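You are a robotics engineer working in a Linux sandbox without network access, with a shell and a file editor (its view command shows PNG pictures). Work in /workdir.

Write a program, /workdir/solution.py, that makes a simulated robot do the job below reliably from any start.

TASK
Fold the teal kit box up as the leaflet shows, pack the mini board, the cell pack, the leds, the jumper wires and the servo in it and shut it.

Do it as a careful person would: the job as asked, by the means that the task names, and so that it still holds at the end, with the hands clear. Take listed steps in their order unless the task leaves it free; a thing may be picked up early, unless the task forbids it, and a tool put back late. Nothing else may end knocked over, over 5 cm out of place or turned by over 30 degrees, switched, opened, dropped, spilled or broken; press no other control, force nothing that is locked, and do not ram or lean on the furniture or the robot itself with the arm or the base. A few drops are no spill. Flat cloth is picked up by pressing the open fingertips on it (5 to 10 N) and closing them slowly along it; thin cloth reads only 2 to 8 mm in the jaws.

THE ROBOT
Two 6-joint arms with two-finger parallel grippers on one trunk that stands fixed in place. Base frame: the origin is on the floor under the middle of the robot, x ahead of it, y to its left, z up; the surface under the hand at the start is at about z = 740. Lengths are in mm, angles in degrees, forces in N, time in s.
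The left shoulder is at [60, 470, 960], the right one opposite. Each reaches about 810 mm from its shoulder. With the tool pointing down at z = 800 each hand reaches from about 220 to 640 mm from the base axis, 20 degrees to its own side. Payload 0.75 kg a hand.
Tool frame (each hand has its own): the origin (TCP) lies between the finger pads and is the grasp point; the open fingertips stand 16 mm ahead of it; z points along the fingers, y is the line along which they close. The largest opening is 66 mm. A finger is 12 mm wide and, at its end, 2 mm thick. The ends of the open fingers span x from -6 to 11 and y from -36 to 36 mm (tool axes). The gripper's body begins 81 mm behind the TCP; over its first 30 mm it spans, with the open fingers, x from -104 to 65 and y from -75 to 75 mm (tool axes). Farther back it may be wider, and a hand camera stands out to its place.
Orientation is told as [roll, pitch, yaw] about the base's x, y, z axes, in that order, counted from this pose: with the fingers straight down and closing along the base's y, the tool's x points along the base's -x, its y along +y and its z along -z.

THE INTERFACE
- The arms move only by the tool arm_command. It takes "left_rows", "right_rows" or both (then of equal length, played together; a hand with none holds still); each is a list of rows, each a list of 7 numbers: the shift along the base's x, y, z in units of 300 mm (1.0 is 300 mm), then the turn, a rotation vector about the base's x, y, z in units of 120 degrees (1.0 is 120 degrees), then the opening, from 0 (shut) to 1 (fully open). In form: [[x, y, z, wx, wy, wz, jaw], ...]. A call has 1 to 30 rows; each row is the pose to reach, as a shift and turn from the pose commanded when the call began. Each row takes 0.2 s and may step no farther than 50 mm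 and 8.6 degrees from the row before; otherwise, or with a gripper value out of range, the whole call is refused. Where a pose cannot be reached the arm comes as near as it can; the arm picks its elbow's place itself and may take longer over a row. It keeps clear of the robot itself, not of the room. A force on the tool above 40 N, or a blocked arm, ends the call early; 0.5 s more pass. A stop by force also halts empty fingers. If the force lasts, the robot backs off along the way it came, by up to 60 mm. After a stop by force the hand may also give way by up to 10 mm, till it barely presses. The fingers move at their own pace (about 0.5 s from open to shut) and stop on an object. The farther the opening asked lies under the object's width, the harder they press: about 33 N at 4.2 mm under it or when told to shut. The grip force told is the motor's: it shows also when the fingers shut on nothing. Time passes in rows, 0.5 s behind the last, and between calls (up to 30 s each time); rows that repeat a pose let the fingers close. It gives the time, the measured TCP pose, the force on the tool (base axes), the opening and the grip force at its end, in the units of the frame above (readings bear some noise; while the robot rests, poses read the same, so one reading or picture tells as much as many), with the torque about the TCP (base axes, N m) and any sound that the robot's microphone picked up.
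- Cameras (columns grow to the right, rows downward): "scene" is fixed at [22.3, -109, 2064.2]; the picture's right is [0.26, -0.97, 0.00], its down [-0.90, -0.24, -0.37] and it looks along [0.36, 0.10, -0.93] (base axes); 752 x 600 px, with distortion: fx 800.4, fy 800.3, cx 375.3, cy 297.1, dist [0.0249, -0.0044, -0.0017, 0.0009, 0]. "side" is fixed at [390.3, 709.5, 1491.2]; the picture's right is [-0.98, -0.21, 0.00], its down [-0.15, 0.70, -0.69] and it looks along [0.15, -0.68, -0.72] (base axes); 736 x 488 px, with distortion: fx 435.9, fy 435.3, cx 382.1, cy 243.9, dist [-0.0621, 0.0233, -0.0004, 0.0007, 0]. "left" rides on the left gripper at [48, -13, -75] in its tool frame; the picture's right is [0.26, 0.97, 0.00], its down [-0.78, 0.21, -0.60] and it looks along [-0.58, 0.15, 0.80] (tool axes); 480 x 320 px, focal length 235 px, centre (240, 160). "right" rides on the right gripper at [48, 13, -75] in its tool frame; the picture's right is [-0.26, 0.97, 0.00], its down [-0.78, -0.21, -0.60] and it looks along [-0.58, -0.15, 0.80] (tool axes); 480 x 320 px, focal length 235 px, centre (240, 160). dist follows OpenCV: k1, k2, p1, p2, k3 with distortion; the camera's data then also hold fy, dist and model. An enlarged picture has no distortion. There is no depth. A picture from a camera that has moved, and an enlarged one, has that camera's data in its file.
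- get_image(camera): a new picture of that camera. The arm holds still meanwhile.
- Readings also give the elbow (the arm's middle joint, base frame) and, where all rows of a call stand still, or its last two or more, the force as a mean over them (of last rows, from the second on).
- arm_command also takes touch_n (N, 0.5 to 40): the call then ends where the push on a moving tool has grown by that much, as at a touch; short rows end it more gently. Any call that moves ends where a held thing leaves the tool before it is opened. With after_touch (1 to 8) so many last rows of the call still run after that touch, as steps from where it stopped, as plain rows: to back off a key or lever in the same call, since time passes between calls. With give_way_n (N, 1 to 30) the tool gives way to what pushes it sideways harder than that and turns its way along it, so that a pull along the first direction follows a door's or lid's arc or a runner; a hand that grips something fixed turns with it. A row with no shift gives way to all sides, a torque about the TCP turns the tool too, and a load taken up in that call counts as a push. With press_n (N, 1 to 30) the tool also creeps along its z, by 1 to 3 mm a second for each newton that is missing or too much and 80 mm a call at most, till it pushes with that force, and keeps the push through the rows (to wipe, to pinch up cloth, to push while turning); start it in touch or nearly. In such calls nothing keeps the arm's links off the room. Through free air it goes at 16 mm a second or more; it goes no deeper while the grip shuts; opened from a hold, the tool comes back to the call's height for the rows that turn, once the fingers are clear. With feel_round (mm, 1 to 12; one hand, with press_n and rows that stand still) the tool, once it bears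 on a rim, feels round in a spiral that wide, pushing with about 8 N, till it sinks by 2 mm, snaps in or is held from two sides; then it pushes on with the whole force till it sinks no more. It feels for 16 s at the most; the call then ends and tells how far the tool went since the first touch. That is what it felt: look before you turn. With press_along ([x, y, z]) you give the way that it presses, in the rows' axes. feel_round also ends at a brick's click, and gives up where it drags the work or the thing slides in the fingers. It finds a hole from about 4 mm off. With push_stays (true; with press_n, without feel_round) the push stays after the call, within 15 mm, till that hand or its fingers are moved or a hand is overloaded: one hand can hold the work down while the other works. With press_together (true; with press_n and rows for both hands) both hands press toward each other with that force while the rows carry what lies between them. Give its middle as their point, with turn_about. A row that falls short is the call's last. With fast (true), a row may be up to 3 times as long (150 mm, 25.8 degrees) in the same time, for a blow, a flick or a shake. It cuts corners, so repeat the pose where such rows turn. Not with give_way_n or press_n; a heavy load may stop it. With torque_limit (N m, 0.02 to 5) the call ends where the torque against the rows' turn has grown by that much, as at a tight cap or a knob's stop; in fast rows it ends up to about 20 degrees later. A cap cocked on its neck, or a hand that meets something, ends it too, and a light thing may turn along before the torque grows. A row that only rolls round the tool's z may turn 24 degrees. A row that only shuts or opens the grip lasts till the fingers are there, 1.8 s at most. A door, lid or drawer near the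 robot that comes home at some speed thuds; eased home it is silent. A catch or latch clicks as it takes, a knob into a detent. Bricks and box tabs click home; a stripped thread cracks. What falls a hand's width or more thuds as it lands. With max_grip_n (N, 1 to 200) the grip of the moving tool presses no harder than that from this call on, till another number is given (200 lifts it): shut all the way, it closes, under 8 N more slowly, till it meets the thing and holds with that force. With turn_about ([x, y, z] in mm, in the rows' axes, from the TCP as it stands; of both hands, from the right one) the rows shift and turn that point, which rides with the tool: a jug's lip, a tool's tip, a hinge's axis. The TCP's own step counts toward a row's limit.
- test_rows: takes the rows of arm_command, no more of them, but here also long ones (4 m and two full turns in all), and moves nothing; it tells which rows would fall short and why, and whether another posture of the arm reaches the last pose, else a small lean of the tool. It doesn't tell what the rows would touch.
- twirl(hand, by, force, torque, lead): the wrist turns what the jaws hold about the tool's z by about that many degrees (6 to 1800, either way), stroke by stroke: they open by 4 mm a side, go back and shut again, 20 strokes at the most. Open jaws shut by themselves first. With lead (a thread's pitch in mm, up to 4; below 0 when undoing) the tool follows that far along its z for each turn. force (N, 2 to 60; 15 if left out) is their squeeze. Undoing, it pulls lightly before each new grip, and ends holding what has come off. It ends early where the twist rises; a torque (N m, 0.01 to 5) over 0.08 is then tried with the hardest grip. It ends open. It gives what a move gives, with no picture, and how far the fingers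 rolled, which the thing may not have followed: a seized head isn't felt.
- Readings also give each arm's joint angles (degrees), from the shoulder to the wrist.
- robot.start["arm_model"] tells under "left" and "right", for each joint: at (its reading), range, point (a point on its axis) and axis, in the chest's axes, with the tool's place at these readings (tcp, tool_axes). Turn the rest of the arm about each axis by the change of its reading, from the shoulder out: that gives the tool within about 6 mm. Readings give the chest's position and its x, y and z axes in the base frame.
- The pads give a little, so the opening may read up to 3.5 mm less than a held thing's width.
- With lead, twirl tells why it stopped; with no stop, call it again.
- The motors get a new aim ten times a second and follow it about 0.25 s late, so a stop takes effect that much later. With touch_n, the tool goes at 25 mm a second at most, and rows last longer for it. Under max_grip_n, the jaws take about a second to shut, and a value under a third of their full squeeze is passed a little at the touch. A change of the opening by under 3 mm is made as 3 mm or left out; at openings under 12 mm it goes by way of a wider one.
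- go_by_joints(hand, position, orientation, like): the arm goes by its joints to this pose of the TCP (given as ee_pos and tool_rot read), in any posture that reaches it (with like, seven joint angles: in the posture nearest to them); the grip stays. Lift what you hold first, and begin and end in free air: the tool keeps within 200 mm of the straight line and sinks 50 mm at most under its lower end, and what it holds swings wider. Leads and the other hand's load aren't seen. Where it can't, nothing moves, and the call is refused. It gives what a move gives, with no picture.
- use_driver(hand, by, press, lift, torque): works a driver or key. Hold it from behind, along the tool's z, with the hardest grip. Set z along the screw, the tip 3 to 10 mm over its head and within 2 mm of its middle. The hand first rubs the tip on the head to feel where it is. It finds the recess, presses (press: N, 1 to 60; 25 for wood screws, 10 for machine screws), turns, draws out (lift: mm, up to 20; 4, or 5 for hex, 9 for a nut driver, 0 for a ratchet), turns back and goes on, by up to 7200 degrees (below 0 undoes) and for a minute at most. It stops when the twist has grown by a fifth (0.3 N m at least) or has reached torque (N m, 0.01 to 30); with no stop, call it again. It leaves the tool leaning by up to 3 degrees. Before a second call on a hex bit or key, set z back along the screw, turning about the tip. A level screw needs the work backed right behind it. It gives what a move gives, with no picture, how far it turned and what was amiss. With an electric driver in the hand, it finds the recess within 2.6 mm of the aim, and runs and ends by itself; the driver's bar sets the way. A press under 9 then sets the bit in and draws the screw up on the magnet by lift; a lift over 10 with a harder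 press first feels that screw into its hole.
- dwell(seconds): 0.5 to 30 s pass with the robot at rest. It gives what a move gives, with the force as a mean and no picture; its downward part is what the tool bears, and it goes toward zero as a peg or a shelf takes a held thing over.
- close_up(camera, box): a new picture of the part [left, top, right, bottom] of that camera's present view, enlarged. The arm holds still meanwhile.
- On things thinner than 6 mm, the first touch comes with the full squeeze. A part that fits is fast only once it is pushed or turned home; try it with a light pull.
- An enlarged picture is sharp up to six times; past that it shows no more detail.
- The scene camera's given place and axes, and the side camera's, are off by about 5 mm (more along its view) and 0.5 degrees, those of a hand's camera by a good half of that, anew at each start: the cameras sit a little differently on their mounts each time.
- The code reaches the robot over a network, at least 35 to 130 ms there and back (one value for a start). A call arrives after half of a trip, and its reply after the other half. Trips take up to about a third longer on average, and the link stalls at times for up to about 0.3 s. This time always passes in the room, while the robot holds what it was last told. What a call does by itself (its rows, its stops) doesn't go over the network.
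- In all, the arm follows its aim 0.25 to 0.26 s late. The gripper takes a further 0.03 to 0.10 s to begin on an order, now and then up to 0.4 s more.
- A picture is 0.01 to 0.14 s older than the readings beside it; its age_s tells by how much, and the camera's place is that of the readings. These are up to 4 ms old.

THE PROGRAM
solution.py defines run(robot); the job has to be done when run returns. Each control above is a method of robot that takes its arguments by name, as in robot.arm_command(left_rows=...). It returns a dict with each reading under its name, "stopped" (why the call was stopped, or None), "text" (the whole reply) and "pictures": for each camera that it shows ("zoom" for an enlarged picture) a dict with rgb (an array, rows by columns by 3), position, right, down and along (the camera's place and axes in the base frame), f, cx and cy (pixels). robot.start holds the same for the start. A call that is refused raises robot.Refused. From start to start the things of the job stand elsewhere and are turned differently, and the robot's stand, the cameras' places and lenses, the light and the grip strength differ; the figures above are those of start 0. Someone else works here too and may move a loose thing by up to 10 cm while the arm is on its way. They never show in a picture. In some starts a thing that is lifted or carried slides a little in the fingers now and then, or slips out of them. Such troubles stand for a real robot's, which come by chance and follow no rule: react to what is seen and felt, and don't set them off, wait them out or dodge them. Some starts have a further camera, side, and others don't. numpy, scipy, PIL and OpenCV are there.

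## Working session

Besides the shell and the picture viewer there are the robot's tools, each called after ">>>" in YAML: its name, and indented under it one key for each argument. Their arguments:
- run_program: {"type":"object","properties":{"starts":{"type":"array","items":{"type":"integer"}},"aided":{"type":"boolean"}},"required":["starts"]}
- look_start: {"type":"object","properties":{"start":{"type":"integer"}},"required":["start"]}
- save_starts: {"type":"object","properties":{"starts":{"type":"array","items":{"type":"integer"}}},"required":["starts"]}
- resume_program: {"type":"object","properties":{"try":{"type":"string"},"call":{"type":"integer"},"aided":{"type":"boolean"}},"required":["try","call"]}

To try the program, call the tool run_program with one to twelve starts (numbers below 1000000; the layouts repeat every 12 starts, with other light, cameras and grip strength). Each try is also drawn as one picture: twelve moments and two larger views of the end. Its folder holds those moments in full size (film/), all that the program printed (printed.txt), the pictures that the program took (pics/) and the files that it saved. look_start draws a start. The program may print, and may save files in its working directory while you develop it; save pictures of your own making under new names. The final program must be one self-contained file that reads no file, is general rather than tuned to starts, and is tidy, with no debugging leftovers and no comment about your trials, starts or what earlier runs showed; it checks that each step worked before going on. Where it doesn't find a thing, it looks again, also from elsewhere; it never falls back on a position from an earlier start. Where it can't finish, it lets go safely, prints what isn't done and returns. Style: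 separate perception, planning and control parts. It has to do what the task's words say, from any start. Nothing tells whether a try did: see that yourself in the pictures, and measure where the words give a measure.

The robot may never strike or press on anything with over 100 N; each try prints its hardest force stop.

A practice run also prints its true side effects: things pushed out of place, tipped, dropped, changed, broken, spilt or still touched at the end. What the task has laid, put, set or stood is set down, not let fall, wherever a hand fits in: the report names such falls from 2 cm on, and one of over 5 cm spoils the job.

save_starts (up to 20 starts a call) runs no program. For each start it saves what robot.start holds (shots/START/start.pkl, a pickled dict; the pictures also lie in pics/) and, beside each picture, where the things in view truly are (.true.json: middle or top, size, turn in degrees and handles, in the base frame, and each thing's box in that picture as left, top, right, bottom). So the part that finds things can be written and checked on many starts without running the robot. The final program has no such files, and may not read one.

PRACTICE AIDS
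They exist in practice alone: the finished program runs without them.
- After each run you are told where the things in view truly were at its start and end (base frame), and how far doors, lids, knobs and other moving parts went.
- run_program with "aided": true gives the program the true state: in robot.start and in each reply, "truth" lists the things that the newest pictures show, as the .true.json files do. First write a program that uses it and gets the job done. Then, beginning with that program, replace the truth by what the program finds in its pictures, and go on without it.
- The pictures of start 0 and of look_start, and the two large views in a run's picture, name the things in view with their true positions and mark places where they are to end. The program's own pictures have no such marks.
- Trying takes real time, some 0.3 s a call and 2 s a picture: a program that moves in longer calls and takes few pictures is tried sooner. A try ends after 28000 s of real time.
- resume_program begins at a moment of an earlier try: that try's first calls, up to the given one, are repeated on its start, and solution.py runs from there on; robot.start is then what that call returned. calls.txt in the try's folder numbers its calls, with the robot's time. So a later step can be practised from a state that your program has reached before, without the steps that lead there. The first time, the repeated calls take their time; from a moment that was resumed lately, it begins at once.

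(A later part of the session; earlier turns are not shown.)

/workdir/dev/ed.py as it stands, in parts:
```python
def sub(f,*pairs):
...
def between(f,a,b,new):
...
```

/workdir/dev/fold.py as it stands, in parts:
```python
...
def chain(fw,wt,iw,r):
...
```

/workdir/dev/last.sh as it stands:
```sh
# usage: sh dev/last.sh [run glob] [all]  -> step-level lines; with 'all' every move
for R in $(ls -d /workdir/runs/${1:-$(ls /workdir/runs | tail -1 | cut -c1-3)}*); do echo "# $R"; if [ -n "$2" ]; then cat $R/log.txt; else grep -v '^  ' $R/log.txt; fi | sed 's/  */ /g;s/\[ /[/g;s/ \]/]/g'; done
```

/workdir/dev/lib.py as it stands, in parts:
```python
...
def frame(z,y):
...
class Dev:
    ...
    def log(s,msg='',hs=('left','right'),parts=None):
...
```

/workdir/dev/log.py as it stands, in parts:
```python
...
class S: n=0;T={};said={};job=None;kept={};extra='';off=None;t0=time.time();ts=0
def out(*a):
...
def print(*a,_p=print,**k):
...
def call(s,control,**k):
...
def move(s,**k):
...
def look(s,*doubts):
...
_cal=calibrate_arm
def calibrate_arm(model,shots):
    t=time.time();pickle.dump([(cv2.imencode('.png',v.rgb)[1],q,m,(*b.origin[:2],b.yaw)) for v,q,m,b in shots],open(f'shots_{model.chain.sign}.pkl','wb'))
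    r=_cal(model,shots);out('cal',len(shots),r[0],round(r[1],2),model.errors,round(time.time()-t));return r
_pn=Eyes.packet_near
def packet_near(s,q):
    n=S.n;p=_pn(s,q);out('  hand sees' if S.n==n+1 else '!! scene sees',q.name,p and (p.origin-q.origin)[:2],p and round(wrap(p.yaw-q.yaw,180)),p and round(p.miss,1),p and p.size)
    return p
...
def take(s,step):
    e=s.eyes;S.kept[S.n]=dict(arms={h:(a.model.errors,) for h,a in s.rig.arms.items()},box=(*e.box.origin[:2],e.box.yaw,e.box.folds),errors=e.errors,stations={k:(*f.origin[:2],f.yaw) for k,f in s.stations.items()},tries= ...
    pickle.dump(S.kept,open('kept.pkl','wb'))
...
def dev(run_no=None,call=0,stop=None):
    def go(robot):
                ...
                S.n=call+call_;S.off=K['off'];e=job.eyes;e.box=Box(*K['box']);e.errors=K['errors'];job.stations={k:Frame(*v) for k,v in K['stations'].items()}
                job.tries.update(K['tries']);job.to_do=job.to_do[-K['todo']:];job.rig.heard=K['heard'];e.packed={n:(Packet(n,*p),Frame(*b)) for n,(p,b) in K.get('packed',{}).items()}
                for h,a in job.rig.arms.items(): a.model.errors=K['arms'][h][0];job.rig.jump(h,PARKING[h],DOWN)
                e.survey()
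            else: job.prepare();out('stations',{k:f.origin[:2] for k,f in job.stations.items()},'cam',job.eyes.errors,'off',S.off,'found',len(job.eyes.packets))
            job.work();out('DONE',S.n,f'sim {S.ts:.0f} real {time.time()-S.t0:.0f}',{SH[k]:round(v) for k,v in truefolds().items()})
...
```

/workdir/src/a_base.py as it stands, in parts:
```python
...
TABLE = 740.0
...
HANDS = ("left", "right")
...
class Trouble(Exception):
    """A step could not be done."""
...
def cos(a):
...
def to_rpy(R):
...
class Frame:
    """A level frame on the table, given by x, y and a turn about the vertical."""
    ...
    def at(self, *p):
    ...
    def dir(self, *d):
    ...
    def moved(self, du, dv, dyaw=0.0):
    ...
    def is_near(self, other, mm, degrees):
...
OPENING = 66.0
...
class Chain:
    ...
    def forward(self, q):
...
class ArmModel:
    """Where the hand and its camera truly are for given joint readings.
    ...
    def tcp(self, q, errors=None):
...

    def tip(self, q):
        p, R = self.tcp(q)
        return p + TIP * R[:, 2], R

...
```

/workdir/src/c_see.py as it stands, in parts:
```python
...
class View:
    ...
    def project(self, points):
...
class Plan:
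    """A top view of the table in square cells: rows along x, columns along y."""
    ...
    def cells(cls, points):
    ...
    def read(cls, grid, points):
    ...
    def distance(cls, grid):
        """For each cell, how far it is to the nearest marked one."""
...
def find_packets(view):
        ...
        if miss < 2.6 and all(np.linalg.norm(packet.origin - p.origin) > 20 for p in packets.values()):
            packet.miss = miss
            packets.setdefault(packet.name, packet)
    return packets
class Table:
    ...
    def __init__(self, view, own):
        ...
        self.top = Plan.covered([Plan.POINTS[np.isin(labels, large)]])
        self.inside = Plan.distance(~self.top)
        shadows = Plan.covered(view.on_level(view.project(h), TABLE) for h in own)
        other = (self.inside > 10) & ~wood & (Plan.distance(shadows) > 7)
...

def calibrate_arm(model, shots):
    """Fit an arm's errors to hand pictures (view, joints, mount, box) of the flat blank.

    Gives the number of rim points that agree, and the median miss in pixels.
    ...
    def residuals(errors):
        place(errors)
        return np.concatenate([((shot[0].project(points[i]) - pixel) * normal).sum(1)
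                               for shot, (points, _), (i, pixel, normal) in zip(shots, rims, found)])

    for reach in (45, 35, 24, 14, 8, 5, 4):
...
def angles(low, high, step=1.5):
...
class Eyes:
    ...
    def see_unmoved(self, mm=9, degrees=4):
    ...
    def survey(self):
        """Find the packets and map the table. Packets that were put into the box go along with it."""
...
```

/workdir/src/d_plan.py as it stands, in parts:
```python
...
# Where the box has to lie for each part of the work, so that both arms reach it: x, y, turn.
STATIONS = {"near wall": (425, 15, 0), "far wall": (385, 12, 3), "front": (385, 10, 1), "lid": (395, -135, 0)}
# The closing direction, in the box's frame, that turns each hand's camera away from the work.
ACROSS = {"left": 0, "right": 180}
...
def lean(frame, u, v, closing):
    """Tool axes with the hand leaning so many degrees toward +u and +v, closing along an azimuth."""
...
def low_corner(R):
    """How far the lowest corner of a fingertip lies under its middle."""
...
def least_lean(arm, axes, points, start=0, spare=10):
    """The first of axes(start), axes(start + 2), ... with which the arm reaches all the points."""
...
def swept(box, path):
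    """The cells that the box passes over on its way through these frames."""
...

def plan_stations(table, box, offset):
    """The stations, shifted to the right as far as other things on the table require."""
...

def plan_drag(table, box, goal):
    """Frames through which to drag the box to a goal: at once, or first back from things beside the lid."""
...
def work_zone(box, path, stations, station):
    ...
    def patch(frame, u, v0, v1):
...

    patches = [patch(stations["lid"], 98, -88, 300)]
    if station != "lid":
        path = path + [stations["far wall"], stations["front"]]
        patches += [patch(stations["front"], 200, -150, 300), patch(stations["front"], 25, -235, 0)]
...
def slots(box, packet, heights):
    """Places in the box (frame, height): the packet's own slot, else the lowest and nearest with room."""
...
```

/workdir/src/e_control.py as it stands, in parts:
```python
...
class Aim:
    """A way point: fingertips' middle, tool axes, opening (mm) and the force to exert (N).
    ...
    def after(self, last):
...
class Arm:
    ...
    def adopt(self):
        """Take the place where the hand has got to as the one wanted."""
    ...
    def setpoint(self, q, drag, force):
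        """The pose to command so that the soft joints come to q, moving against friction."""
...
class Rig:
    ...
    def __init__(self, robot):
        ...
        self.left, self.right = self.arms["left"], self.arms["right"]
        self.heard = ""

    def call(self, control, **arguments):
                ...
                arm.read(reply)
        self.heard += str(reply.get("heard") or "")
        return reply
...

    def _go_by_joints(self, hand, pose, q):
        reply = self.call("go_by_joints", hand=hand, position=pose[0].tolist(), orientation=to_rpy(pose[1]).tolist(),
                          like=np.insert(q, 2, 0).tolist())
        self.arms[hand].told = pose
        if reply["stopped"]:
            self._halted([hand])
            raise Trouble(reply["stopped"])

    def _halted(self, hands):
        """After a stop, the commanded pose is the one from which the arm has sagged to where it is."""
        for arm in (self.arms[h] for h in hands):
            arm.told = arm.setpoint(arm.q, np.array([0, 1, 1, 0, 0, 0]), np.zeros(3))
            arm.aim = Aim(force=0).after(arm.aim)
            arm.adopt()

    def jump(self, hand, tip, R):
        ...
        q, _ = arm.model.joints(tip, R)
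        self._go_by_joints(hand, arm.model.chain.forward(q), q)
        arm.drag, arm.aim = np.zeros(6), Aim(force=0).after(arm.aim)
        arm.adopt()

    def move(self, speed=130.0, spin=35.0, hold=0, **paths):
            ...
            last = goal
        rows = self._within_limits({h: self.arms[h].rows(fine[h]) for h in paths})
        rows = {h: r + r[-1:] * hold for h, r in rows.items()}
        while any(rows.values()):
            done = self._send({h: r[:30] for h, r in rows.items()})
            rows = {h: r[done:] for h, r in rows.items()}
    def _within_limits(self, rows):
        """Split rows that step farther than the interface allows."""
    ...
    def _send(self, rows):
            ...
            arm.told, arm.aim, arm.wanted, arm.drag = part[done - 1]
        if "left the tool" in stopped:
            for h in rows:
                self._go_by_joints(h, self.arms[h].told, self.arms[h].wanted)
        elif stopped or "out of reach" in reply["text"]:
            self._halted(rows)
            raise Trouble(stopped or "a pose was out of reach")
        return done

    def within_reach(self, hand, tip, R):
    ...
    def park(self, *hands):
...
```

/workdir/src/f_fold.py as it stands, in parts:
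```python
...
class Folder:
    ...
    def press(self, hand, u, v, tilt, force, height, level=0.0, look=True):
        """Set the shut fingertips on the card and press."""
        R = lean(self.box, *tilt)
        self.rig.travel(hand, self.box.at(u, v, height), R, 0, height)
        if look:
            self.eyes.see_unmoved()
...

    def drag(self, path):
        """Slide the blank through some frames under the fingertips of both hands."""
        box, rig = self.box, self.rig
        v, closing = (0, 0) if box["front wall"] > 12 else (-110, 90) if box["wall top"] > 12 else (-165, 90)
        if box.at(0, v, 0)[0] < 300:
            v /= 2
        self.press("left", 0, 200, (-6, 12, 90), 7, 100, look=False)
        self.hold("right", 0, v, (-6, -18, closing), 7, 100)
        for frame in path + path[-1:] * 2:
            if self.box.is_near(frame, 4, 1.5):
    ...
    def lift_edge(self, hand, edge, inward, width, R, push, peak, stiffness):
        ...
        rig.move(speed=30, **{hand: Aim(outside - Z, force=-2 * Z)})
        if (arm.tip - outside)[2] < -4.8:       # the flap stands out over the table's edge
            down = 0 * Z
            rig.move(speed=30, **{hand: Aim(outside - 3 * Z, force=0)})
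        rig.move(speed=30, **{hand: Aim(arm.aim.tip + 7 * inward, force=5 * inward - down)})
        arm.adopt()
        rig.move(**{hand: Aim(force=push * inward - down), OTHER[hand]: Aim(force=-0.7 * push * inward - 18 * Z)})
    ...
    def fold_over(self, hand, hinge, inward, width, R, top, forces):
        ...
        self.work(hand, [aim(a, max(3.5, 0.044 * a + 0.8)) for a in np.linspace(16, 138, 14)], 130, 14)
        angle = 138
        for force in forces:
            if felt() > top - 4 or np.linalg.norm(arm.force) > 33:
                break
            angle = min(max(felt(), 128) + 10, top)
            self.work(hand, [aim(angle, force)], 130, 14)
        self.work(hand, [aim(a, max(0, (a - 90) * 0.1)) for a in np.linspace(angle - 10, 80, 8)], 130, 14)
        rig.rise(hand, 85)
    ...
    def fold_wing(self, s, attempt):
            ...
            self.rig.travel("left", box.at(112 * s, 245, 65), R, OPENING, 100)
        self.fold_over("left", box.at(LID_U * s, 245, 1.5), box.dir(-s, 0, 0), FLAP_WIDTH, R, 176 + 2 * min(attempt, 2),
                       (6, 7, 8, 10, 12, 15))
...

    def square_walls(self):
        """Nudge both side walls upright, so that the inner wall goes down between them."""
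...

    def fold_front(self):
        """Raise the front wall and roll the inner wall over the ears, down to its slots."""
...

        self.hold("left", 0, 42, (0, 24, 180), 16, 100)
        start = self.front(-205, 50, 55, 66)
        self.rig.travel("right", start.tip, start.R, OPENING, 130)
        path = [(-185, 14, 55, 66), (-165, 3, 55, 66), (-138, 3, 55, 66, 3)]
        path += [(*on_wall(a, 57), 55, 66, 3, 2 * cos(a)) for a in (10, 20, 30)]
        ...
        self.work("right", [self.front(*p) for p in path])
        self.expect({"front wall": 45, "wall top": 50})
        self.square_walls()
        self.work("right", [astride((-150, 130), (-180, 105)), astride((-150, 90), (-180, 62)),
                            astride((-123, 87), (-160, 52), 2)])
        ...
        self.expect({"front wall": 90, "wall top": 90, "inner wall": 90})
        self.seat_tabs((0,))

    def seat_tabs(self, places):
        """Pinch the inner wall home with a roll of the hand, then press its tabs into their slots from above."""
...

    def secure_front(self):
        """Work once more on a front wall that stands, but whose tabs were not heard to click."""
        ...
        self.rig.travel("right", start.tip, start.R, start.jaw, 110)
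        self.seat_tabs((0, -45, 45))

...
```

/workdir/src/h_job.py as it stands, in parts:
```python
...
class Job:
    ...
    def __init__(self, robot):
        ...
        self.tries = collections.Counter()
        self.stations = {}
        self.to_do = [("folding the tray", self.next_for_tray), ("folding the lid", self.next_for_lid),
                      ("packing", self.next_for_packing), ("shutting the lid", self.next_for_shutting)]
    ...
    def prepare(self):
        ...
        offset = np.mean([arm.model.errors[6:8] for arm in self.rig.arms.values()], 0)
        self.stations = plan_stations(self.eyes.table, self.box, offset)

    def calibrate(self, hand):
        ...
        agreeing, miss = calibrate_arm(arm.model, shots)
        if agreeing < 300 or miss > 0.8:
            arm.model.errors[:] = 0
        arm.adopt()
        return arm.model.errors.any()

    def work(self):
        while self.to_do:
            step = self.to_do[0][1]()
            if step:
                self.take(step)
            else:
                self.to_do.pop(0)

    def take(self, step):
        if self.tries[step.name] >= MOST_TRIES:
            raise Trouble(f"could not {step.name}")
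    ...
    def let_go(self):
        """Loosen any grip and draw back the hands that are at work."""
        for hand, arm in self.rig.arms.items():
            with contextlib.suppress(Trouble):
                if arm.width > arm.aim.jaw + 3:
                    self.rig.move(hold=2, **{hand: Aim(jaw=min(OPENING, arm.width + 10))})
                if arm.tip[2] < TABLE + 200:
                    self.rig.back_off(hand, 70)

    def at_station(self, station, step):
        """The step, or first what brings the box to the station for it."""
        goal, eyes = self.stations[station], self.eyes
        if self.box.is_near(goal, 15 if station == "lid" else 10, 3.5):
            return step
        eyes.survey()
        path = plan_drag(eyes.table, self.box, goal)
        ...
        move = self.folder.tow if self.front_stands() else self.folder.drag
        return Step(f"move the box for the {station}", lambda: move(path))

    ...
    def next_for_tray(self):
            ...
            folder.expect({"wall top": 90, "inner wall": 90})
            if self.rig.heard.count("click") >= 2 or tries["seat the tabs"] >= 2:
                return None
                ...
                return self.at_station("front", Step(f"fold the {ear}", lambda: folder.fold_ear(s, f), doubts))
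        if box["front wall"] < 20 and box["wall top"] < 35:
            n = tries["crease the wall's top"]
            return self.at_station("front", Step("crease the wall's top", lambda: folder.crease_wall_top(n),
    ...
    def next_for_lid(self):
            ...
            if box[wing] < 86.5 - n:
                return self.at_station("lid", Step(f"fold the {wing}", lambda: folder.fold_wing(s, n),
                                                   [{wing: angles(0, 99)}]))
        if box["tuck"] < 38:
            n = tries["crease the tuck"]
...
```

```bash
cd /workdir; sh dev/last.sh 047_start0 | cut -c1-170; grep -h "STOP" runs/04[4-8]*/log.txt | cut -c1-200 | head -40
```

```text
# /workdir/runs/047_start0
cal 10 957 0.23 [-0.1 0.1 -0.7 0.5 3.4 -1.4 18.8 4.1 2.2 -0. 0.3 0. -5.3 0.3 0.7 -0.1 -0.2 0.1 -0.1 0.4] 3
cal 10 1092 0.24 [-0.3 -0.7 0.4 0.4 -0.4 2.3 5.1 2.7 -0. -0.5 -0.1 -0.1 2.2 1.9 0.9 -0.3 -0.2 0.1 0. 0.2] 3
stations {'near wall': array([436.9, 18.4]), 'far wall': array([396.9, 15.4]), 'front': array([396.9, 13.4]), 'lid': array([406.9, -131.6])} cam [-0.1 0. 0.1] off [9.9 1.
== 54 put the mini board aside (sim 51 real 49)
== 69 put the servo aside (sim 74 real 65)
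== 84 move the box for the near wall (sim 93 real 79)
== 106 fold the near wall (sim 122 real 98)
!! fold the near wall: stopped in row 1 (right hand): the force on the tool passed its limit at 40 N (the readings are from after the stop); the commanded pose is now the
136 look [459.7 16.] 3.9 q0.96 err [-0.3 0.4 0.4] NW=90 nfe=-39 nbe=-38
== 138 move the box for the far wall (sim 169 real 123)
== 158 fold the far wall (sim 197 real 139)
192 look [396.4 21.7] 3.5 q0.88 err [-0.5 0.1 -0.] FAR=88 ffe=-39 fbe=-39
== 192 fold the near back ear (sim 250 real 168)
208 look [399.2 25.4] 3.7 q0.77 err [0.3 -0.2 0.2] NW=81 FAR=88 nbe=88
== 210 move the box for the front (sim 282 real 189)
== 226 fold the far back ear (sim 306 real 202)
242 look [399.8 15.5] 1.2 q0.72 err [-0.1 -0.2 0.7] NW=81 FAR=83 fbe=88
== 242 fold the near front ear (sim 339 real 219)
258 look [401.8 13.1] 1.2 q0.66 err [-0.1 0.4 0.7] NW=80 FAR=83 nfe=87
== 258 fold the far front ear (sim 372 real 235)
274 look [403.2 10.4] 1.0 q0.64 err [0.2 -0.3 0.5] NW=80 FAR=78 ffe=89
== 274 crease the wall's top (sim 404 real 251)
292 look [403.4 10.4] 1.3 q0.67 err [-0.5 -0.3 0.8] WT=50(48)
== 292 fold the front wall (sim 438 real 267)
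336 look [406.4 10.6] 1.1 q0.88 err [-0.5 -0.1 0.6] NW=90 FAR=90 FW=90 WT=50(89) IW=90
== 338 move the box for the lid (sim 511 real 306)
== 347 fold the near wing (sim 528 real 313)
371 look [408. -125.] -0.1 q0.95 err [-0.9 0.3 0.4] nwg=89
== 371 fold the far wing (sim 567 real 333)
394 look [410. -122.6] 0.3 q0.92 err [-0.9 -0.3 -0.2] fwg=91(89)
== 394 crease the tuck (sim 604 real 352)
412 look [410.5 -122.7] 0.4 q0.93 err [-0.4 -0.4 -0.1] TK=45
== 412 fold the back wall (sim 638 real 368)
426 look [412.4 -119.3] 0.6 q0.85 err [-0.6 -0.9 0.1] BW=27(-0) LID=1(12)
== 428 pack the mini board (sim 671 real 389)
== 447 pack the leds (sim 696 real 406)
== 465 pack the servo (sim 720 real 421)
== 483 pack the cell pack (sim 746 real 438)
== 498 pack the cell pack (sim 765 real 448)
== 516 pack the jumper wires (sim 789 real 463)
!! scene sees jumper wires None None None None
== 536 shut the lid (sim 817 real 481)
560 look [416.5 -117.1] 1.4 q0.90 err [-0.5 -0.8 -0.1] fbe=87(91) BW=89 LID=91(94)
DONE 560 sim 858 real 505 {'NW': 90, 'nfe': 90, 'FW': 90, 'nbe': 90, 'WT': 91, 'BW': 88, 'IW': 88, 'FAR': 90, 'ffe': 90, 'TK': 85, 'LID': 94, 'nwg': 88, 'fbe': 91, 'fwg':
  310 fold_front:296 R 3,-69,23 e 3,-2,0 F -3,-6,7 | IW=53  STOP:stopped in row 2 (right hand): the held thing left the tool;
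  313 seat_tabs:306 R 3,-71,21 e 3,-4,1 F -6,-12,5 | IW=60  STOP:stopped in row 3 (right hand): the held thing left the tool;
  129 fold_over:146 R -35,-48,24 e 0,0,0 F 0,1,5 | box(431,15,0 y1 t0) NW=160 nfe=-76 nbe=-76  STOP:stopped in row 1 (right hand): the force on the tool passed 
  314 fold_front:291 R 1,-65,33 e 2,-3,-1 F -3,-6,7 | WT=98 IW=31  STOP:stopped in row 2 (right hand): the held thing left the tool;
  317 fold_front:291 R 2,-69,23 e 3,-2,-0 F -3,-7,7 | IW=55  STOP:stopped in row 2 (right hand): the held thing left the tool;
  320 seat_tabs:301 R 3,-69,21 e 2,-2,1 F -3,-11,3 | box(397,9,0 y2 t0) IW=62  STOP:stopped in row 3 (right hand): the held thing left the tool;
  282 fold_front:291 R 3,-68,23 e 3,-1,0 F 0,-4,6 | box(392,7,0 y3 t0) nfe=90 WT=96 IW=52  STOP:stopped in row 2 (right hand): the held thing left the tool;
  285 seat_tabs:301 R 3,-71,20 e 3,-4,-0 F -4,-11,2 | IW=61  STOP:stopped in row 3 (right hand): the held thing left the tool;
  497 carry:74 R 45,-30,80 e 0,-2,-3 F -5,-3,0 |  STOP:stopped in row 13 (right hand): the held thing left the tool
  347 fold_front:291 R 4,-69,24 e 4,-2,1 F -2,-6,6 | nfe=91 IW=51 ffe=91  STOP:stopped in row 2 (right hand): the held thing left the tool;
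  349 seat_tabs:301 R 4,-73,20 e 4,-6,0 F 2,2,3 | IW=61  STOP:stopped in row 3 (right hand): the held thing left the tool;
  312 fold_front:291 R -0,-68,21 e 0,-1,-1 F -2,-6,4 | nfe=90 WT=97 IW=55 ffe=90  STOP:stopped in row 2 (right hand): the held thing left the tool;
  315 seat_tabs:301 R 2,-69,21 e 2,-2,1 F -3,-12,3 | box(388,12,0 y2 t0) IW=63  STOP:stopped in row 3 (right hand): the held thing left the tool;
  348 fold_front:291 R 2,-62,82 e 0,0,0 F -0,-3,4 | box(390,10,0 y2 t0) FW=91 nfe=100 WT=52 IW=57 ffe=100  STOP:stopped in row 2 (right hand): the force on the tool passed 
  461 seat_tabs:301 R -9,-55,39 e 0,0,0 F -1,-1,3 | box(384,0,0 y2 t0) WT=70 IW=79 nbe=88  STOP:stopped in row 3 (left hand): the force on the tool passed i
  508 fold_front:291 R 19,-61,67 e 0,0,0 F 2,1,5 w39.4 | nfe=94 ffe=94  STOP:stopped in row 2 (right hand): the force on the tool passed 
  542 fold_front:283 R 7,-139,30 e 0,0,0 F 3,4,0 |  STOP:stopped in row 8 (right hand): the force on the tool passed 
  349 fold_front:291 R 3,-69,24 e 3,-2,1 F 1,0,1 w31.7 | IW=49  STOP:stopped in row 2 (right hand): the held thing left the tool;
  350 seat_tabs:301 R 6,-68,31 e 6,-1,11 F 2,2,0 | box(388,13,2 y2 t1) ffe=90 nfe=90 IW=58 WT=97  STOP:stopped in row 3 (right hand): the held thing left the tool;
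```

```bash
cd /workdir; for d in runs/044* runs/045* runs/047*; do [ -f $d/log.txt ] || continue; echo $d; for h in L R; do echo -n " $h press: "; grep "press:28 $h" $d/log.txt | awk '{split($4,p,",");split($6,e,",");split($8,f,","); printf "(%s,%s)%s/%sN ",p[1],p[2],e[3],f[3]}' | cut -c1-330; echo; echo -n " $h land: "; grep -E "lift_edge:(9[0-9]|10[0-3]) $h" $d/log.txt | awk '{split($4,p,",");split($6,e,",");split($8,f,","); printf "%s(%s,%s)%s/%sN ",substr($2,11),p[1],p[2],e[3],f[3]}' | cut -c1-400; echo; done; done; python3 - <<'E'
import glob
for f in sorted(glob.glob('/workdir/src/[a-y]*.py')): exec(open(f).read())
class R: pass
for h,q in (('right',[54.4,43.7,76.7,-12.7,56.8,67.9]),('left',[45.9,41.2,92.2,30.5,31.6,111.6])):
    a=Arm.__new__(Arm);a.model=ArmModel(h);q=np.array(q)
    for d in (np.zeros(6),np.array([0,1,1,0,0,0])): print(h,d,(a.setpoint(q,d,np.zeros(3))[0]-a.model.chain.forward(q)[0]).round(1))
E
```

```text
runs/044_start6
 L press: (1,200)-3/1N (31,-46)-0/1N (32,-49)1/3N (31,-46)-5/-4N (50,32)-3/2N (49,35)-2/0N (-2,201)-3/1N (-3,41)-2/1N (-3,41)-2/0N (-2,-103)-1/0N (-1,-104)-0/1N (-0,43)-2/1N (-1,43)-1/0N (-0,43)-3/1N 

 L land: 
 R press: (-1,-164)-3/-0N (-3,-166)-2/2N (-32,45)1/2N (-32,48)1/3N (-32,47)-3/-4N (-32,45)-6/-3N (-50,-33)-1/2N (-3,-43)-2/1N (-0,-42)-2/0N (43,206)0/1N (-45,207)-0/2N (-1,215)-0/2N (-2,-0)-2/1N 

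 R land: 
runs/047_start0
 L press: (-1,199)2/24N (33,-50)1/23N (51,31)0/23N (-5,200)2/22N (-1,200)2/24N (-3,38)1/27N (0,39)1/26N (-5,-108)1/22N (-3,42)0/25N 

 L land: 100(119,62)-3/2N 101(120,61)2/12N 100(-113,219)-1/2N 101(-114,221)-5/3N 100(108,218)-1/2N 101(107,219)1/13N 100(-2,317)-2/2N 101(-3,317)2/17N 

 R press: (-2,-163)3/20N (-1,-164)3/18N (-31,49)2/24N (-50,-31)2/27N (-2,-39)1/27N (-1,-164)2/22N (-2,-38)2/27N (44,211)2/25N (-45,208)2/27N (0,218)3/23N (-2,1)1/30N (-1,-76)2/24N 

 R land: 100(-125,-62)-3/2N 101(-126,-63)-6/2N 100(-2,-177)-3/2N 101(-2,-177)2/15N 

runs/047_start105
 L press: (0,201)5/32N (32,-48)4/33N (51,32)4/26N (-1,199)5/25N (0,40)4/30N (-0,39)4/31N (2,-105)4/26N (-1,40)4/28N 

 L land: 100(119,60)-5/4N 101(120,59)6/15N 100(-113,220)-1/2N 101(-114,223)-3/8N 100(-111,218)-3/-3N 100(-111,221)-1/3N 101(-113,224)-4/8N 100(-112,221)-1/1N 101(-112,220)4/17N 100(-110,219)-3/-4N 100(-112,220)-1/1N 101(-112,222)4/19N 100(108,218)-2/2N 101(109,218)4/13N 100(-3,318)-2/2N 101(-2,319)4/20N 

 R press: (-3,-165)-1/17N (-2,-165)0/16N (-31,46)-2/25N (-51,-33)-2/27N (-2,-40)-1/27N (-1,-41)-1/26N (44,208)-1/24N (46,207)-1/26N (-43,207)-2/24N (1,216)-1/23N (-1,-0)-1/22N (-1,-78)1/22N 

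 R land: 100(-126,-60)-2/2N 101(-126,-62)-2/10N 100(-124,-60)-4/-3N 100(-125,-60)-1/2N 101(-126,-61)-1/11N 100(-2,-176)-2/2N 101(-4,-177)-1/10N 

runs/047_start11
 L press: (-4,199)3/20N (33,-49)3/25N (52,31)1/25N (-4,199)3/21N (-2,39)2/26N (-1,38)2/28N (-1,-106)1/26N (-2,199)3/22N (0,38)2/28N 

 L land: 100(120,58)-4/2N 101(123,57)3/11N 

 R press: (-4,-165)-1/16N (-1,-165)-2/16N (-32,48)-1/25N (-50,-31)-2/25N (-1,-39)-2/23N (-1,-40)-2/24N (-2,-113)-1/17N 

 R land: 100(-127,-58)-6/2N 101(-128,-60)-8/2N 100(-1,-177)0/2N 101(-3,-178)-2/9N 

runs/047_start2
 L press: (-1,199)3/20N (31,-47)2/27N (53,33)1/24N (-2,201)2/24N (-1,199)3/24N (-2,38)1/28N (-2,37)2/25N (-3,-106)1/24N (-2,200)3/26N (-3,40)0/29N (-3,42)0/29N (-1,200)3/22N (-2,40)1/25N (-1,200)3/22N (-4,42)1/27N (-2,201)3/22N (-3,40)1/26N (-1,199)3/26N (-3,40)1/29N 

 L land: 100(121,58)-2/1N 101(121,58)2/12N 

 R press: (-1,-82)3/21N (-2,-163)2/22N (-30,48)2/26N (-51,-33)2/29N (-3,-37)2/25N (-1,-39)2/27N (-0,-167)2/25N (-3,-110)3/23N (-3,1)2/16N (-1,-1)1/17N (-3,2)2/18N (-3,1)1/16N 

 R land: 100(-130,-61)-4/2N 101(-129,-60)3/17N 100(-2,-177)-1/2N 101(-3,-177)2/15N 

right [0. 0. 0. 0. 0. 0.] [ 2.9  4.1 11.6]
right [0 1 1 0 0 0] [0.1 0.2 3.1]
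left [0. 0. 0. 0. 0. 0.] [ 4.6 -4.7 12.4]
left [0 1 1 0 0 0] [ 0.8 -0.8  3.8]
```

```bash
cd /workdir; for s in 0 105 2 11; do echo s$s; grep -E "fold_over:14[1-9]" runs/047_start$s/log.txt | sed -E 's/ +[0-9]+ fold_over://; s/box\([^)]*\)//; s/(nfe|nbe|ffe|fbe)=-?[0-9]+ //g' | cut -c1-75 | awk '{printf "%s ; ", $0} /^147/{print ""}' | sed 's/  */ /g' | cut -c1-640; done
```

```text
s0
146 R -39,-48,32 e -3,-3,0 F -14,-11,22 w31.2 | NW=148 ; 146 R -36,-48,24 e -3,-2,-2 F -11,-6,22 | NW=161 ; 146 R -35,-48,24 e 0,0,0 F 0,1,5 | NW=160 STOP:stopped in row 1 (right ha ; 146 L 41,47,32 e 5,2,1 F 8,-1,12 w31.2 | FAR=143 ; 146 L 39,47,29 e 5,2,2 F 7,0,22 | FAR=147 ; 146 L 37,47,24 e 5,2,1 F 8,-0,23 | FAR=155 ; 146 L 35,47,19 e 5,2,1 F 7,-0,34 | FAR=162 ; 147 L 77,47,46 e -1,1,-2 F -6,6,2 | FAR=88 ; 
148 L 78,47,81 e 0,1,-4 F 1,-1,-3 | ; 146 L -40,246,21 e -1,0,-5 F -5,1,4 | nwg=158 ; 146 L -37,246,12 e -2,0,-4 F -7,5,13 | nwg=172 ; 147 L -71,246,40 e 2,0,-2 F 3,-4,-3 | nwg=89 ; 
148 L -72,246,84 e 1,-0,-1 F -0,-0,-3 | ; 146 L 30,249,11 e -4,3,-6 F 3,1,10 | fwg=172 ; 147 L 72,248,39 e -0,2,-2 F -7,4,-0 | fwg=89 ; 
148 L 73,248,79 e 1,2,-6 F 1,0,-4 | ; 
s105
146 R -37,-48,31 e -1,-3,-0 F -12,-9,21 w31.7 | NW=146 ; 146 R -34,-48,26 e -1,-3,2 F -12,-9,24 w31.5 | NW=153 ; 146 R -31,-49,20 e -1,-3,-0 F -11,-9,27 | NW=162 ; 147 R -78,-47,49 e 0,-1,-2 F 3,5,-3 | NW=86 ; 
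148 R -78,-46,83 e 1,0,-2 F -0,-0,-3 | ; 146 L 44,50,34 e 7,4,2 F 11,-4,9 w31.7 | FAR=141 ; 146 L 42,49,32 e 6,4,2 F 10,-0,16 w31.5 | FAR=144 ; 146 L 40,50,30 e 6,4,2 F 9,0,23 w31.2 | FAR=149 ; 146 L 37,50,23 e 4,4,-2 F 11,-1,25 w31.5 | FAR=161 ; 146 L 38,50,22 e 7,5,3 F 8,2,37 | ; 147 L 77,49,46 e -1,3,-2 F -8,6,2 | FAR=90 ; 
148 L 78,48,79 e -0,2,-6 F -0,-1,-3 | ; 146 L -36,252,14 e 0,6,-7 F -3,3,3 | ; 146 L -35,252,9 e -2,7,-1 F -11,15,23 | ; 147 L -73,245,41 e -0,-1,-1 F 3,-4,-3 | ; 
148 L -74,245,83 e -2,-1,-2 F -0,-0,-3 | ; 146 L -41,248,20 e -2,2,-5 F -6,3,5 w31.2 | nwg=160 ; 146 L -38,248,14 e -4,2,-1 F -10,9,17 w31.7 | nwg=172 ; 146 L -39,247,14 e -5,1,5 F -15,17,31 | ; 147 L -73,246,41 e -0,-1,-1 F 3,-3,-3 | nwg=95 ; 
148 L -74,246,83 e -1,0,-2 F -1,1,-2 | ; 146 L 35,248,14 e -0,3,-2 F 3,1,14 | fwg=172 ; 146 L 35,248,13 e 2,3,4 F -0,4,21 | ; 146 L 35,248,14 e 2,3,5 F -2,5,23 | ; 146 L 35,248,14 e 2,3,5 F -2,6,27 | ; 146 L 35,248,14 e 1,3,5 F -1,5,26 | ; 146 L 35,249,14 e 2,3,5 F -1,6,30 | ; 147 L 71,248,38 e -1,2,-2 F -6,5,2 | fwg=101 ; 
148 L 71,247,80 e -1,1,-5 F 0,-0,-3 | ; 
s2
146 R -41,-48,32 e -3,-2,-1 F -11,-7,17 w32.2 | NW=146 ; 146 R -38,-48,29 e -4,-2,2 F -12,-11,26 w32.2 | NW=152 ; 146 R -35,-48,23 e -3,-2,-0 F -13,-8,26 w31.7 | NW=161 ; 146 R -34,-48,23 e -4,-2,2 F -15,-11,34 w32.2 | ; 147 R -80,-47,48 e -1,-0,-3 F 3,6,-3 | NW=88 ; 
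148 R -80,-46,83 e -2,0,-2 F -0,0,-4 | ; 146 L 41,48,33 e 5,2,2 F 12,-5,10 w31.7 | FAR=142 ; 146 L 40,48,31 e 6,2,3 F 9,-1,18 w31.2 | FAR=146 ; 146 L 38,48,27 e 5,2,2 F 8,1,26 | FAR=151 ; 146 L 35,48,21 e 4,2,-1 F 9,-1,32 | FAR=162 ; 147 L 78,48,46 e -0,2,-2 F -8,6,1 | FAR=87 ; 
148 L 77,49,80 e -1,3,-5 F -1,-0,-3 | ; 
s11
146 R -39,-49,30 e -3,-3,-2 F -14,-10,19 w32.0 | NW=146 ; 146 R -35,-49,23 e -3,-3,-1 F -9,-7,20 w31.4 | NW=157 ; 146 R -34,-48,20 e -3,-3,-1 F -12,-10,27 w31.4 | NW=162 ; 147 R -79,-47,49 e -1,-0,-2 F 5,7,-2 | NW=86 ; 
148 R -81,-46,85 e -3,0,-0 F -0,-1,-4 | ; 146 L 41,48,32 e 4,2,1 F 14,-7,7 w32.0 | FAR=141 ; 146 L 40,48,30 e 6,2,3 F 10,-1,21 w31.4 | FAR=146 ; 146 L 38,47,28 e 5,2,3 F 9,-0,25 w31.4 | FAR=150 ; 146 L 34,47,20 e 3,2,-1 F 11,-3,27 w31.4 | FAR=161 ; 147 L 78,47,46 e -1,2,-3 F -7,7,1 | FAR=87 ; 
148 L 78,46,80 e 0,0,-5 F 0,-1,-3 | ; 
```

```bash
cd /workdir; cat dev/ed.py; cp -r src src_047; python3 - <<'E'
import sys; sys.path.insert(0,'dev')
from ed import *
# ---- control
sub('src/e_control.py',
('''        """After a stop, the commanded pose is the one from which the arm has sagged to where it is."""
        for arm in (self.arms[h] for h in hands):
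            arm.told = arm.setpoint(arm.q, np.array([0, 1, 1, 0, 0, 0]), np.zeros(3))
            arm.aim = Aim(force=0).after(arm.aim)
''','''        """After a stop, the commanded pose is the one from which the arm sags to where it is."""
        for arm in (self.arms[h] for h in hands):
            arm.told = arm.setpoint(arm.q, np.zeros(6), np.zeros(3))
            arm.aim = Aim(force=0).after(arm.aim)
'''),
('''        rows = self._within_limits({h: self.arms[h].rows(fine[h]) for h in paths})
        rows = {h: r + r[-1:] * hold for h, r in rows.items()}
        while any(rows.values()):
            done''','''        rows = {h: self.arms[h].rows(fine[h] + fine[h][-1:] * hold) for h in paths}
        while any(rows.values()):
            rows = self._within_limits(rows)
            done'''),
('''        if "left the tool" in stopped:
            for h in rows:
                self._go_by_joints(h, self.arms[h].told, self.arms[h].wanted)
        elif stopped or "out of reach" in reply["text"]:
            self._halted(rows)
            raise Trouble(stopped or "a pose was out of reach")
        return done
''','''        if "left the tool" in stopped:       # also comes when a fold gives way between the fingers
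            for arm in (self.arms[h] for h in rows):
                arm.told = arm.setpoint(arm.q, np.zeros(6), np.zeros(3))
            return max(done - 1, 1)
        if stopped or "out of reach" in reply["text"]:
            self._halted(rows)
            raise Trouble(stopped or "a pose was out of reach")
        return done
'''),
('''    def _go_by_joints(self, hand, pose, q):
        reply = self.call("go_by_joints", hand=hand, position=pose[0].tolist(), orientation=to_rpy(pose[1]).tolist(),
                          like=np.insert(q, 2, 0).tolist())
        self.arms[hand].told = pose
        if reply["stopped"]:
            self._halted([hand])
            raise Trouble(reply["stopped"])

''',''),
('''        self._go_by_joints(hand, arm.model.chain.forward(q), q)
        arm.drag, arm.aim = np.zeros(6), Aim(force=0).after(arm.aim)
''','''        pose = arm.model.chain.forward(q)
        reply = self.call("go_by_joints", hand=hand, position=pose[0].tolist(), orientation=to_rpy(pose[1]).tolist(),
                          like=np.insert(q, 2, 0).tolist())
        if reply["stopped"]:
            self._halted([hand])
            raise Trouble(reply["stopped"])
        arm.told, arm.drag, arm.aim = pose, np.zeros(6), Aim(force=0).after(arm.aim)
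'''),
('self.heard = ""','self.clicks = 0'),
('self.heard += str(reply.get("heard") or "")','self.clicks += str(reply.get("heard")).count("click")'),
)
# ---- perception
sub('src/c_see.py',
('            packet.miss = miss\n',''),
('''        self.inside = Plan.distance(~self.top)
''','''        self.inside, self.outside = Plan.distance(~self.top), Plan.distance(self.top)
'''),
('''def calibrate_arm(model, shots):
    """Fit an arm's errors to hand pictures (view, joints, mount, box) of the flat blank.
''','''def calibrate_arm(model, shots, touches=()):
    """Fit an arm's errors to hand pictures (view, joints, mount, box) of the flat blank, and touches (joints, z).
'''),
('''        return np.concatenate([((shot[0].project(points[i]) - pixel) * normal).sum(1)
                               for shot, (points, _), (i, pixel, normal) in zip(shots, rims, found)])
''','''        seen = [((shot[0].project(points[i]) - pixel) * normal).sum(1)
                for shot, (points, _), (i, pixel, normal) in zip(shots, rims, found)]
        return np.concatenate(seen + [np.full(20, model.tip(q, errors)[0][2] - z) for q, z in touches])
'''))
sub('src/a_base.py',('''    def tip(self, q):
        p, R = self.tcp(q)
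''','''    def tip(self, q, errors=None):
        p, R = self.tcp(q, errors)
'''))
# ---- planning
sub('src/d_plan.py',
('''STATIONS = {"near wall": (425, 15, 0), "far wall": (385, 12, 3), "front": (385, 10, 1), "lid": (395, -135, 0)}
''','''TRAY_STATIONS = {"near wall": (425, 15, 0), "far wall": (385, 12, 3), "front": (385, 10, 1)}
LID_STATIONS = {"near wing": (395, -135, 0), "lid": (395, -135, 0)}
# Where a finger takes up a flap that may lie by the table's edge: u, v.
FOOTHOLDS = {"near wall": (-149.5, -58), "near wing": (-136.8, 218)}
'''))
between('src/d_plan.py','def plan_stations(','def plan_drag(','''def has_foothold(table, frame, station):
    """Whether the finger that takes up the flap comes down well on the table or well off it."""
    if station not in FOOTHOLDS:
        return True
    edge = frame.at(*FOOTHOLDS[station], 0)
    return Plan.read(table.inside, edge) > 18 or Plan.read(table.outside, edge) > 6


def plan_stations(table, box, offset):
    """The stations, shifted as far as the table's edge and other things on the table require."""
    def place(stations, right):
        placed = {}
        for name, (x, y, yaw) in stations.items():
            frames = [Frame(x + offset[0] + dx, y + offset[1] - right, yaw) for dx in sorted(range(-10, 40, 2), key=abs)]
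            placed[name] = max(frames, key=lambda f: all(has_foothold(table, f.moved(d, 0), name) for d in (-5, 5)))
        return placed

    room = Plan.distance(table.other)
    options = [place(TRAY_STATIONS, right) for right in range(0, 61, 4)]
    return max(options, key=lambda s: min(room[swept(box, list(s.values()))].min(), 11)) | place(LID_STATIONS, 0)


''')
sub('src/d_plan.py',('''    patches = [patch(stations["lid"], 98, -88, 300)]
    if station != "lid":
''','''    patches = [patch(stations[name], 98, -88, 300) for name in LID_STATIONS]
    if station in TRAY_STATIONS:
'''))
# ---- folding
sub('src/f_fold.py',
('''        R = lean(self.box, *tilt)
        self.rig.travel(hand, self.box.at(u, v, height), R, 0, height)
''','''        R = least_lean(self.rig.arms[hand], lambda a: lean(self.box, tilt[0], tilt[1] + np.copysign(a, tilt[1]), tilt[2]),
                       [self.box.at(u, v, level), self.box.at(u, v, level + 20)])
        self.rig.travel(hand, self.rig.within_reach(hand, self.box.at(u, v, height), R), R, 0, height)
'''),
('''    def drag(self, path):
        """Slide the blank through some frames under the fingertips of both hands."""
        box, rig = self.box, self.rig
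        v, closing = (0, 0) if box["front wall"] > 12 else (-110, 90) if box["wall top"] > 12 else (-165, 90)
        if box.at(0, v, 0)[0] < 300:
            v /= 2
        self.press("left", 0, 200, (-6, 12, 90), 7, 100, look=False)
        self.hold("right", 0, v, (-6, -18, closing), 7, 100)
''','''    def touch(self, hand):
        """Press lightly on the hand's own end of the blank; gives the joints and the fingertips' true height."""
        box, arm = self.box, self.rig.arms[hand]
        v, closing = (0, 0) if box["front wall"] > 12 else (-110, 90) if box["wall top"] > 12 else (-165, 90)
        if hand == "left":
            self.press(hand, 0, 200, (-6, 12, 90), 7, 100)
        else:
            self.press(hand, 0, v / 2 if box.at(0, v, 0)[0] < 300 else v, (-6, -18, closing), 7, 100)
        return arm.q.copy(), TABLE + CARD + low_corner(arm.R) + 0.5

    def drag(self, path):
        """Slide the blank through some frames under the fingertips of both hands."""
        rig = self.rig
        for hand in HANDS:
            self.touch(hand)
        self.eyes.see_unmoved()
'''),
('''        if (arm.tip - outside)[2] < -4.8:       # the flap stands out over the table's edge
            down = 0 * Z
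            rig.move(speed=30, **{hand: Aim(outside - 3 * Z, force=0)})
        rig.move(speed=30, **{hand: Aim(arm.aim.tip + 7 * inward, force=5 * inward - down)})
''','''        if Plan.read(self.eyes.table.inside, edge) < 8:       # the flap stands out over the table's edge
            down, level = 0 * Z, outside[2] - 3
            rig.move(speed=30, **{hand: Aim(outside - 3 * Z, force=0)})
        else:
            level = arm.tip[2] - 1.5
        rig.move(speed=30, **{hand: Aim(np.r_[outside[:2], level] + 7 * inward, force=5 * inward - down)})
'''),
('''        angle = 138
        for force in forces:
            if felt() > top - 4 or np.linalg.norm(arm.force) > 33:
                break
            angle = min(max(felt(), 128) + 10, top)
            self.work(hand, [aim(angle, force)], 130, 14)
''','''        angle, before = 138, 0
        with contextlib.suppress(Trouble):      # a stop by force means that the flap lies on the card
            for force in forces:
                if felt() > top - 6 or top - 12 < felt() < before + 1 or np.linalg.norm(arm.force) > 33:
                    break
                angle, before = min(max(felt(), 128) + 10, top), felt()
                self.work(hand, [aim(angle, force)], 130, 14)
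'''),
('176 + 2 * min(attempt, 2)','175 + 2 * min(attempt, 2)'),
)
between('src/f_fold.py','    def square_walls(self):','    def fold_front(self):','''    def square_walls(self, sides, attempt):
        """Nudge side walls upright, so that the inner wall goes down between them."""
        self.hold("left", 0, 42, (0, 24, 180), 16, 100)
        box = self.box
        R = lean(box, -10, -20, 180)
        for s in sides:
            def beside(gap, dv=0, dz=0):
                return box.at(s * (WALL_U - OPENING / 2 + gap), -35 + dv, 44 + dz)

            wide = 14 + WALL_WIDTH * cos(box[f"{SIDE[s]} wall"])
            self.rig.travel("right", beside(wide, -10, 45), R, OPENING, 100)
            self.rig.move(right=Aim(beside(wide)))
            self.rig.move(speed=40, right=Aim(beside(-2), force=box.dir(-(2 + min(attempt, 2)) * s, 0, 0)))
            self.rig.move(right=[Aim(beside(14), force=0), Aim(beside(14, -10, 56))])
            self.expect({f"{SIDE[s]} wall": 88})

''')
sub('src/f_fold.py',('''        self.expect({"front wall": 45, "wall top": 50})
        self.square_walls()
''','''        self.expect({"front wall": 45, "wall top": 50})
'''),
('''        self.hold("left", 0, 42, (0, 24, 180), 16, 100)
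        start = self.front(-205, 50, 55, 66)
''','''        self.hold("left", 0, 42, (0, 24, 180), 16, 100)
        self.rig.clicks = 0
        start = self.front(-205, 50, 55, 66)
'''),
('self.seat_tabs((0,))','self.seat_tabs()'),('self.seat_tabs((0, -45, 45))','self.seat_tabs()'))
between('src/f_fold.py','    def seat_tabs(self, places):','    def secure_front(self):','''    def seat_tabs(self):
        """Work the inner wall home until both its tabs have clicked into their slots."""
        rig = self.rig
        for places in ((0,), (0,), (-45, 45)):
            if not self.pinch_inner_wall():
                self.pinch_inner_wall()
            self.work("right", [self.front(-88, 22, 0, 24), self.front(-88, 85, 0, 24), self.front(-77, 85, 0, 0)])
            for u in places:
                over, top = self.box.at(u, -77, 85), self.box.at(u, -77, WALL_TOP)
                rig.move(speed=60, hold=2, right=[Aim(over), Aim(top + 2 * Z), Aim(top, force=-17 * Z)])
                rig.move(right=[Aim(force=0), Aim(over)])
            if rig.clicks >= 2:
                return
            self.work("right", [self.front(-88, 85, 0, 56), self.front(-88, 21, 0, 56)])
        self.work("right", [self.front(-88, 85, 0, 56)])

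    def pinch_inner_wall(self):
        """Pinch the inner wall against the front wall, rolling the hand to lift its tabs; whether it lies close."""
        for pinch in ([(-80, 21, -5, 26, 4)] * 2, [(-79, 21, -5, 12, 4), (-79, 21, -5, 7, 4)],
                      [(-79, 21, 0, 7, 6)], [(-79, 21, 5, 7, 8)], [(-79, 21, 8, 7, 8)],
                      [(-81, 22, 3, 5, 4), (-81, 22, -2, 5, 4)], [(-86, 22, 0, 22), (-86, 19, 0, 22)],
                      [(-81, 19, 0, 6)] * 3):
            self.work("right", [self.front(*p) for p in pinch])
        return self.rig.right.width < 10.5

''')
# ---- job
sub('src/h_job.py',
('''        if agreeing < 300 or miss > 0.8:
            arm.model.errors[:] = 0
        arm.adopt()
        return arm.model.errors.any()
''','''        if agreeing < 300 or miss > 0.8:
            arm.model.errors[:] = 0
            return False
        arm.adopt()
        try:
            touch = self.folder.touch(hand)
        except Trouble:
            touch = None
        self.rig.park(hand)
        if touch:
            calibrate_arm(arm.model, shots, [touch])
            arm.adopt()
        self.eyes.look()
        return bool(touch)
'''),
('''        self.stations = plan_stations(self.eyes.table, self.box, offset)
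''','''        self.table = self.eyes.table
        self.stations = plan_stations(self.table, self.box, offset)
'''),
('''        self.stations = {}
''','''        self.table, self.stations = None, {}
'''),
('''        """Loosen any grip and draw back the hands that are at work."""
        for hand, arm in self.rig.arms.items():
            with contextlib.suppress(Trouble):
                if arm.width > arm.aim.jaw + 3:
                    self.rig.move(hold=2, **{hand: Aim(jaw=min(OPENING, arm.width + 10))})
                if arm.tip[2] < TABLE + 200:
                    self.rig.back_off(hand, 70)
''','''        """Loosen any grip and draw back the hands that are at work, the one that holds the box down last."""
        for arm in sorted(self.rig.arms.values(), key=lambda arm: -arm.tip[2]):
            with contextlib.suppress(Trouble):
                arm.adopt()
                if 3 < arm.width < OPENING - 3:
                    self.rig.move(hold=2, **{arm.name: Aim(jaw=min(OPENING, arm.width + 16), force=0)})
                if arm.tip[2] < TABLE + 200:
                    self.rig.back_off(arm.name, 70)
'''),
('''        goal, eyes = self.stations[station], self.eyes
        if self.box.is_near(goal, 15 if station == "lid" else 10, 3.5):
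            return step
''','''        goal, eyes, moving = self.stations[station], self.eyes, f"move the box for the {station}"
        if self.box.is_near(goal, 14, 3.5) and (has_foothold(self.table, self.box, station) or self.tries[moving] > 2):
            return step
'''),
('Step(f"move the box for the {station}", lambda: move(path))','Step(moving, lambda: move(path))'),
('self.rig.heard.count("click") >= 2','self.rig.clicks >= 2'),
('''        if box["front wall"] < 20 and box["wall top"] < 35:
''','''        n = tries["square the walls"]
        leaning = [s for s, side in SIDE.items() if box[f"{side} wall"] < 86 - n]
        if leaning:
            return self.at_station("front", Step("square the walls", lambda: folder.square_walls(leaning, n), WALL_DOUBTS))
        if box["front wall"] < 20 and box["wall top"] < 35:
'''),
('''                return self.at_station("lid", Step(f"fold the {wing}", lambda: folder.fold_wing(s, n),
                                                   [{wing: angles(0, 99)}]))
''','''                step = Step(f"fold the {wing}", lambda: folder.fold_wing(s, n), [{wing: angles(0, 105)}])
                return self.at_station(wing if wing in LID_STATIONS else "lid", step)
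'''))
sub('dev/log.py',(',p and round(p.miss,1)',''),('heard=s.rig.heard','heard=s.rig.clicks,table=(s.table.inside.astype(np.float16),s.table.outside.astype(np.float16)) if not S.kept else None'),
("job.rig.heard=K['heard'];","job.rig.clicks=K['heard'] if isinstance(K['heard'],int) else K['heard'].count('click');job.stations.setdefault('near wing',job.stations['lid']);"),
("                e.survey()\n","                e.survey();job.table=e.table\n"),
("def calibrate_arm(model,shots):","def calibrate_arm(model,shots,touches=()):"),
("r=_cal(model,shots);out('cal',","dz=[round(model.tip(q)[0][2]-z,1) for q,z in touches];r=_cal(model,shots,touches);touches and out('cal dz',dz,[round(model.tip(q)[0][2]-z,1) for q,z in touches],"),
(",table=(s.table.inside.astype(np.float16),s.table.outside.astype(np.float16)) if not S.kept else None",""),
("'found',len(job.eyes.packets))","'found',len(job.eyes.packets),'edge',[Plan.POINTS[job.table.top[:,int(Plan.cells(np.array([0,y]))[1])].argmax(),0,0] for y in (-50,80)])"),
("{k:f.origin[:2] for k,f in job.stations.items()}","[(round(f.origin[0]),round(f.origin[1])) for k,f in job.stations.items()]"))
E
cat > solution.py <<'E'
import sys; sys.path.insert(0,'/workdir/dev')
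from log import dev
run=dev()
E
python3 -c "
import sys; sys.path.insert(0,'/workdir/dev')
import log"; cat dev/dry.py | head -40
```

```text
def sub(f,*pairs):
    f='/workdir/'+f;s=open(f).read()
    for a,b in pairs:
        assert s.count(a)==1,(f,a,s.count(a))
        s=s.replace(a,b)
    open(f,'w').write(s)
def between(f,a,b,new):
    f='/workdir/'+f;s=open(f).read();i=s.index(a);j=s.index(b,i) if b else len(s)
    open(f,'w').write(s[:i]+new+s[j:])
"""kinematic dry run: python3 dev/dry.py [start]"""
import sys,os,pickle,json,glob,runpy; sys.path.insert(0,'/workdir/dev')
from lib import *
class Fake:
    class Refused(Exception): pass
    def __init__(s,n):
        s.start=pickle.load(open(f'/workdir/shots/{n}/start.pkl','rb'));T={}
        for f in glob.glob(f'/workdir/shots/{n}/pics/*.true.json'):
            for t in json.load(open(f))['things']: T[t['name']]=t
        s.start['truth']=list(T.values()); s.r=dict(s.start); s.n=0
        s.q={h:q6(s.start[h+'_joint angles']) for h in('left','right')}; s.c={h:fk(h,s.q[h])[:2] for h in s.q}
    def set(s,h,p,R,near):
        s.c[h]=(p,R);q=ik(h,p,R,near)[0];s.q[h]=q;l=levers(h,q);q=q+np.array([0,l@[1.0,.3,.5],l@[0,.3,.9],0,0,0]);p,R,_,_=fk(h,q)
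        p=p.copy();p[2]+=max(0,743-(p+16*R[:,2])[2])
        s.r.update({h+'_ee_pos':list(p),h+'_tool_rot':list(to_rpy(R)),h+'_joint angles':list(np.insert(q,2,0))})
    def arm_command(s,**k):
        for h in('left','right'):
            p0,Ra=s.c[h];prev=np.zeros(7)
            for r in k.get(h+'_rows',[]):
                r=np.array(r);a=np.degrees((Rot.from_rotvec(r[3:6]*120,degrees=True)*Rot.from_rotvec(prev[3:6]*120,degrees=True).inv()).magnitude())
                if not k.get('fast'): assert np.linalg.norm(r[:3]-prev[:3])*300<=50 and a<=8.6,(h,'step',np.linalg.norm(r[:3]-prev[:3])*300,a)
                prev=r;s.set(h,p0+r[:3]*300,Rot.from_rotvec(r[3:6]*120,degrees=True).as_matrix()@Ra,s.q[h]);s.r[h+'_width']=66*r[6]
        return dict(s.r)
    def go_by_joints(s,hand,position,orientation,like=None):
        s.set(hand,np.array(position,float),rpy(orientation),q6(like) if like else None);return dict(s.r)
    def dwell(s,**k): return dict(s.r)
    def get_image(s,camera): return dict(s.r)
    def close_up(s,camera,box): return dict(s.r,pictures={'zoom':s.start['pictures'][camera]})
os.makedirs('/tmp/dry',exist_ok=True);os.chdir('/tmp/dry')
if os.path.exists('log.txt'): os.remove('log.txt')
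runpy.run_path('/workdir/solution.py')['run'](Fake(int(sys.argv[1]) if len(sys.argv)>1 else 1));print('dry ok')
```

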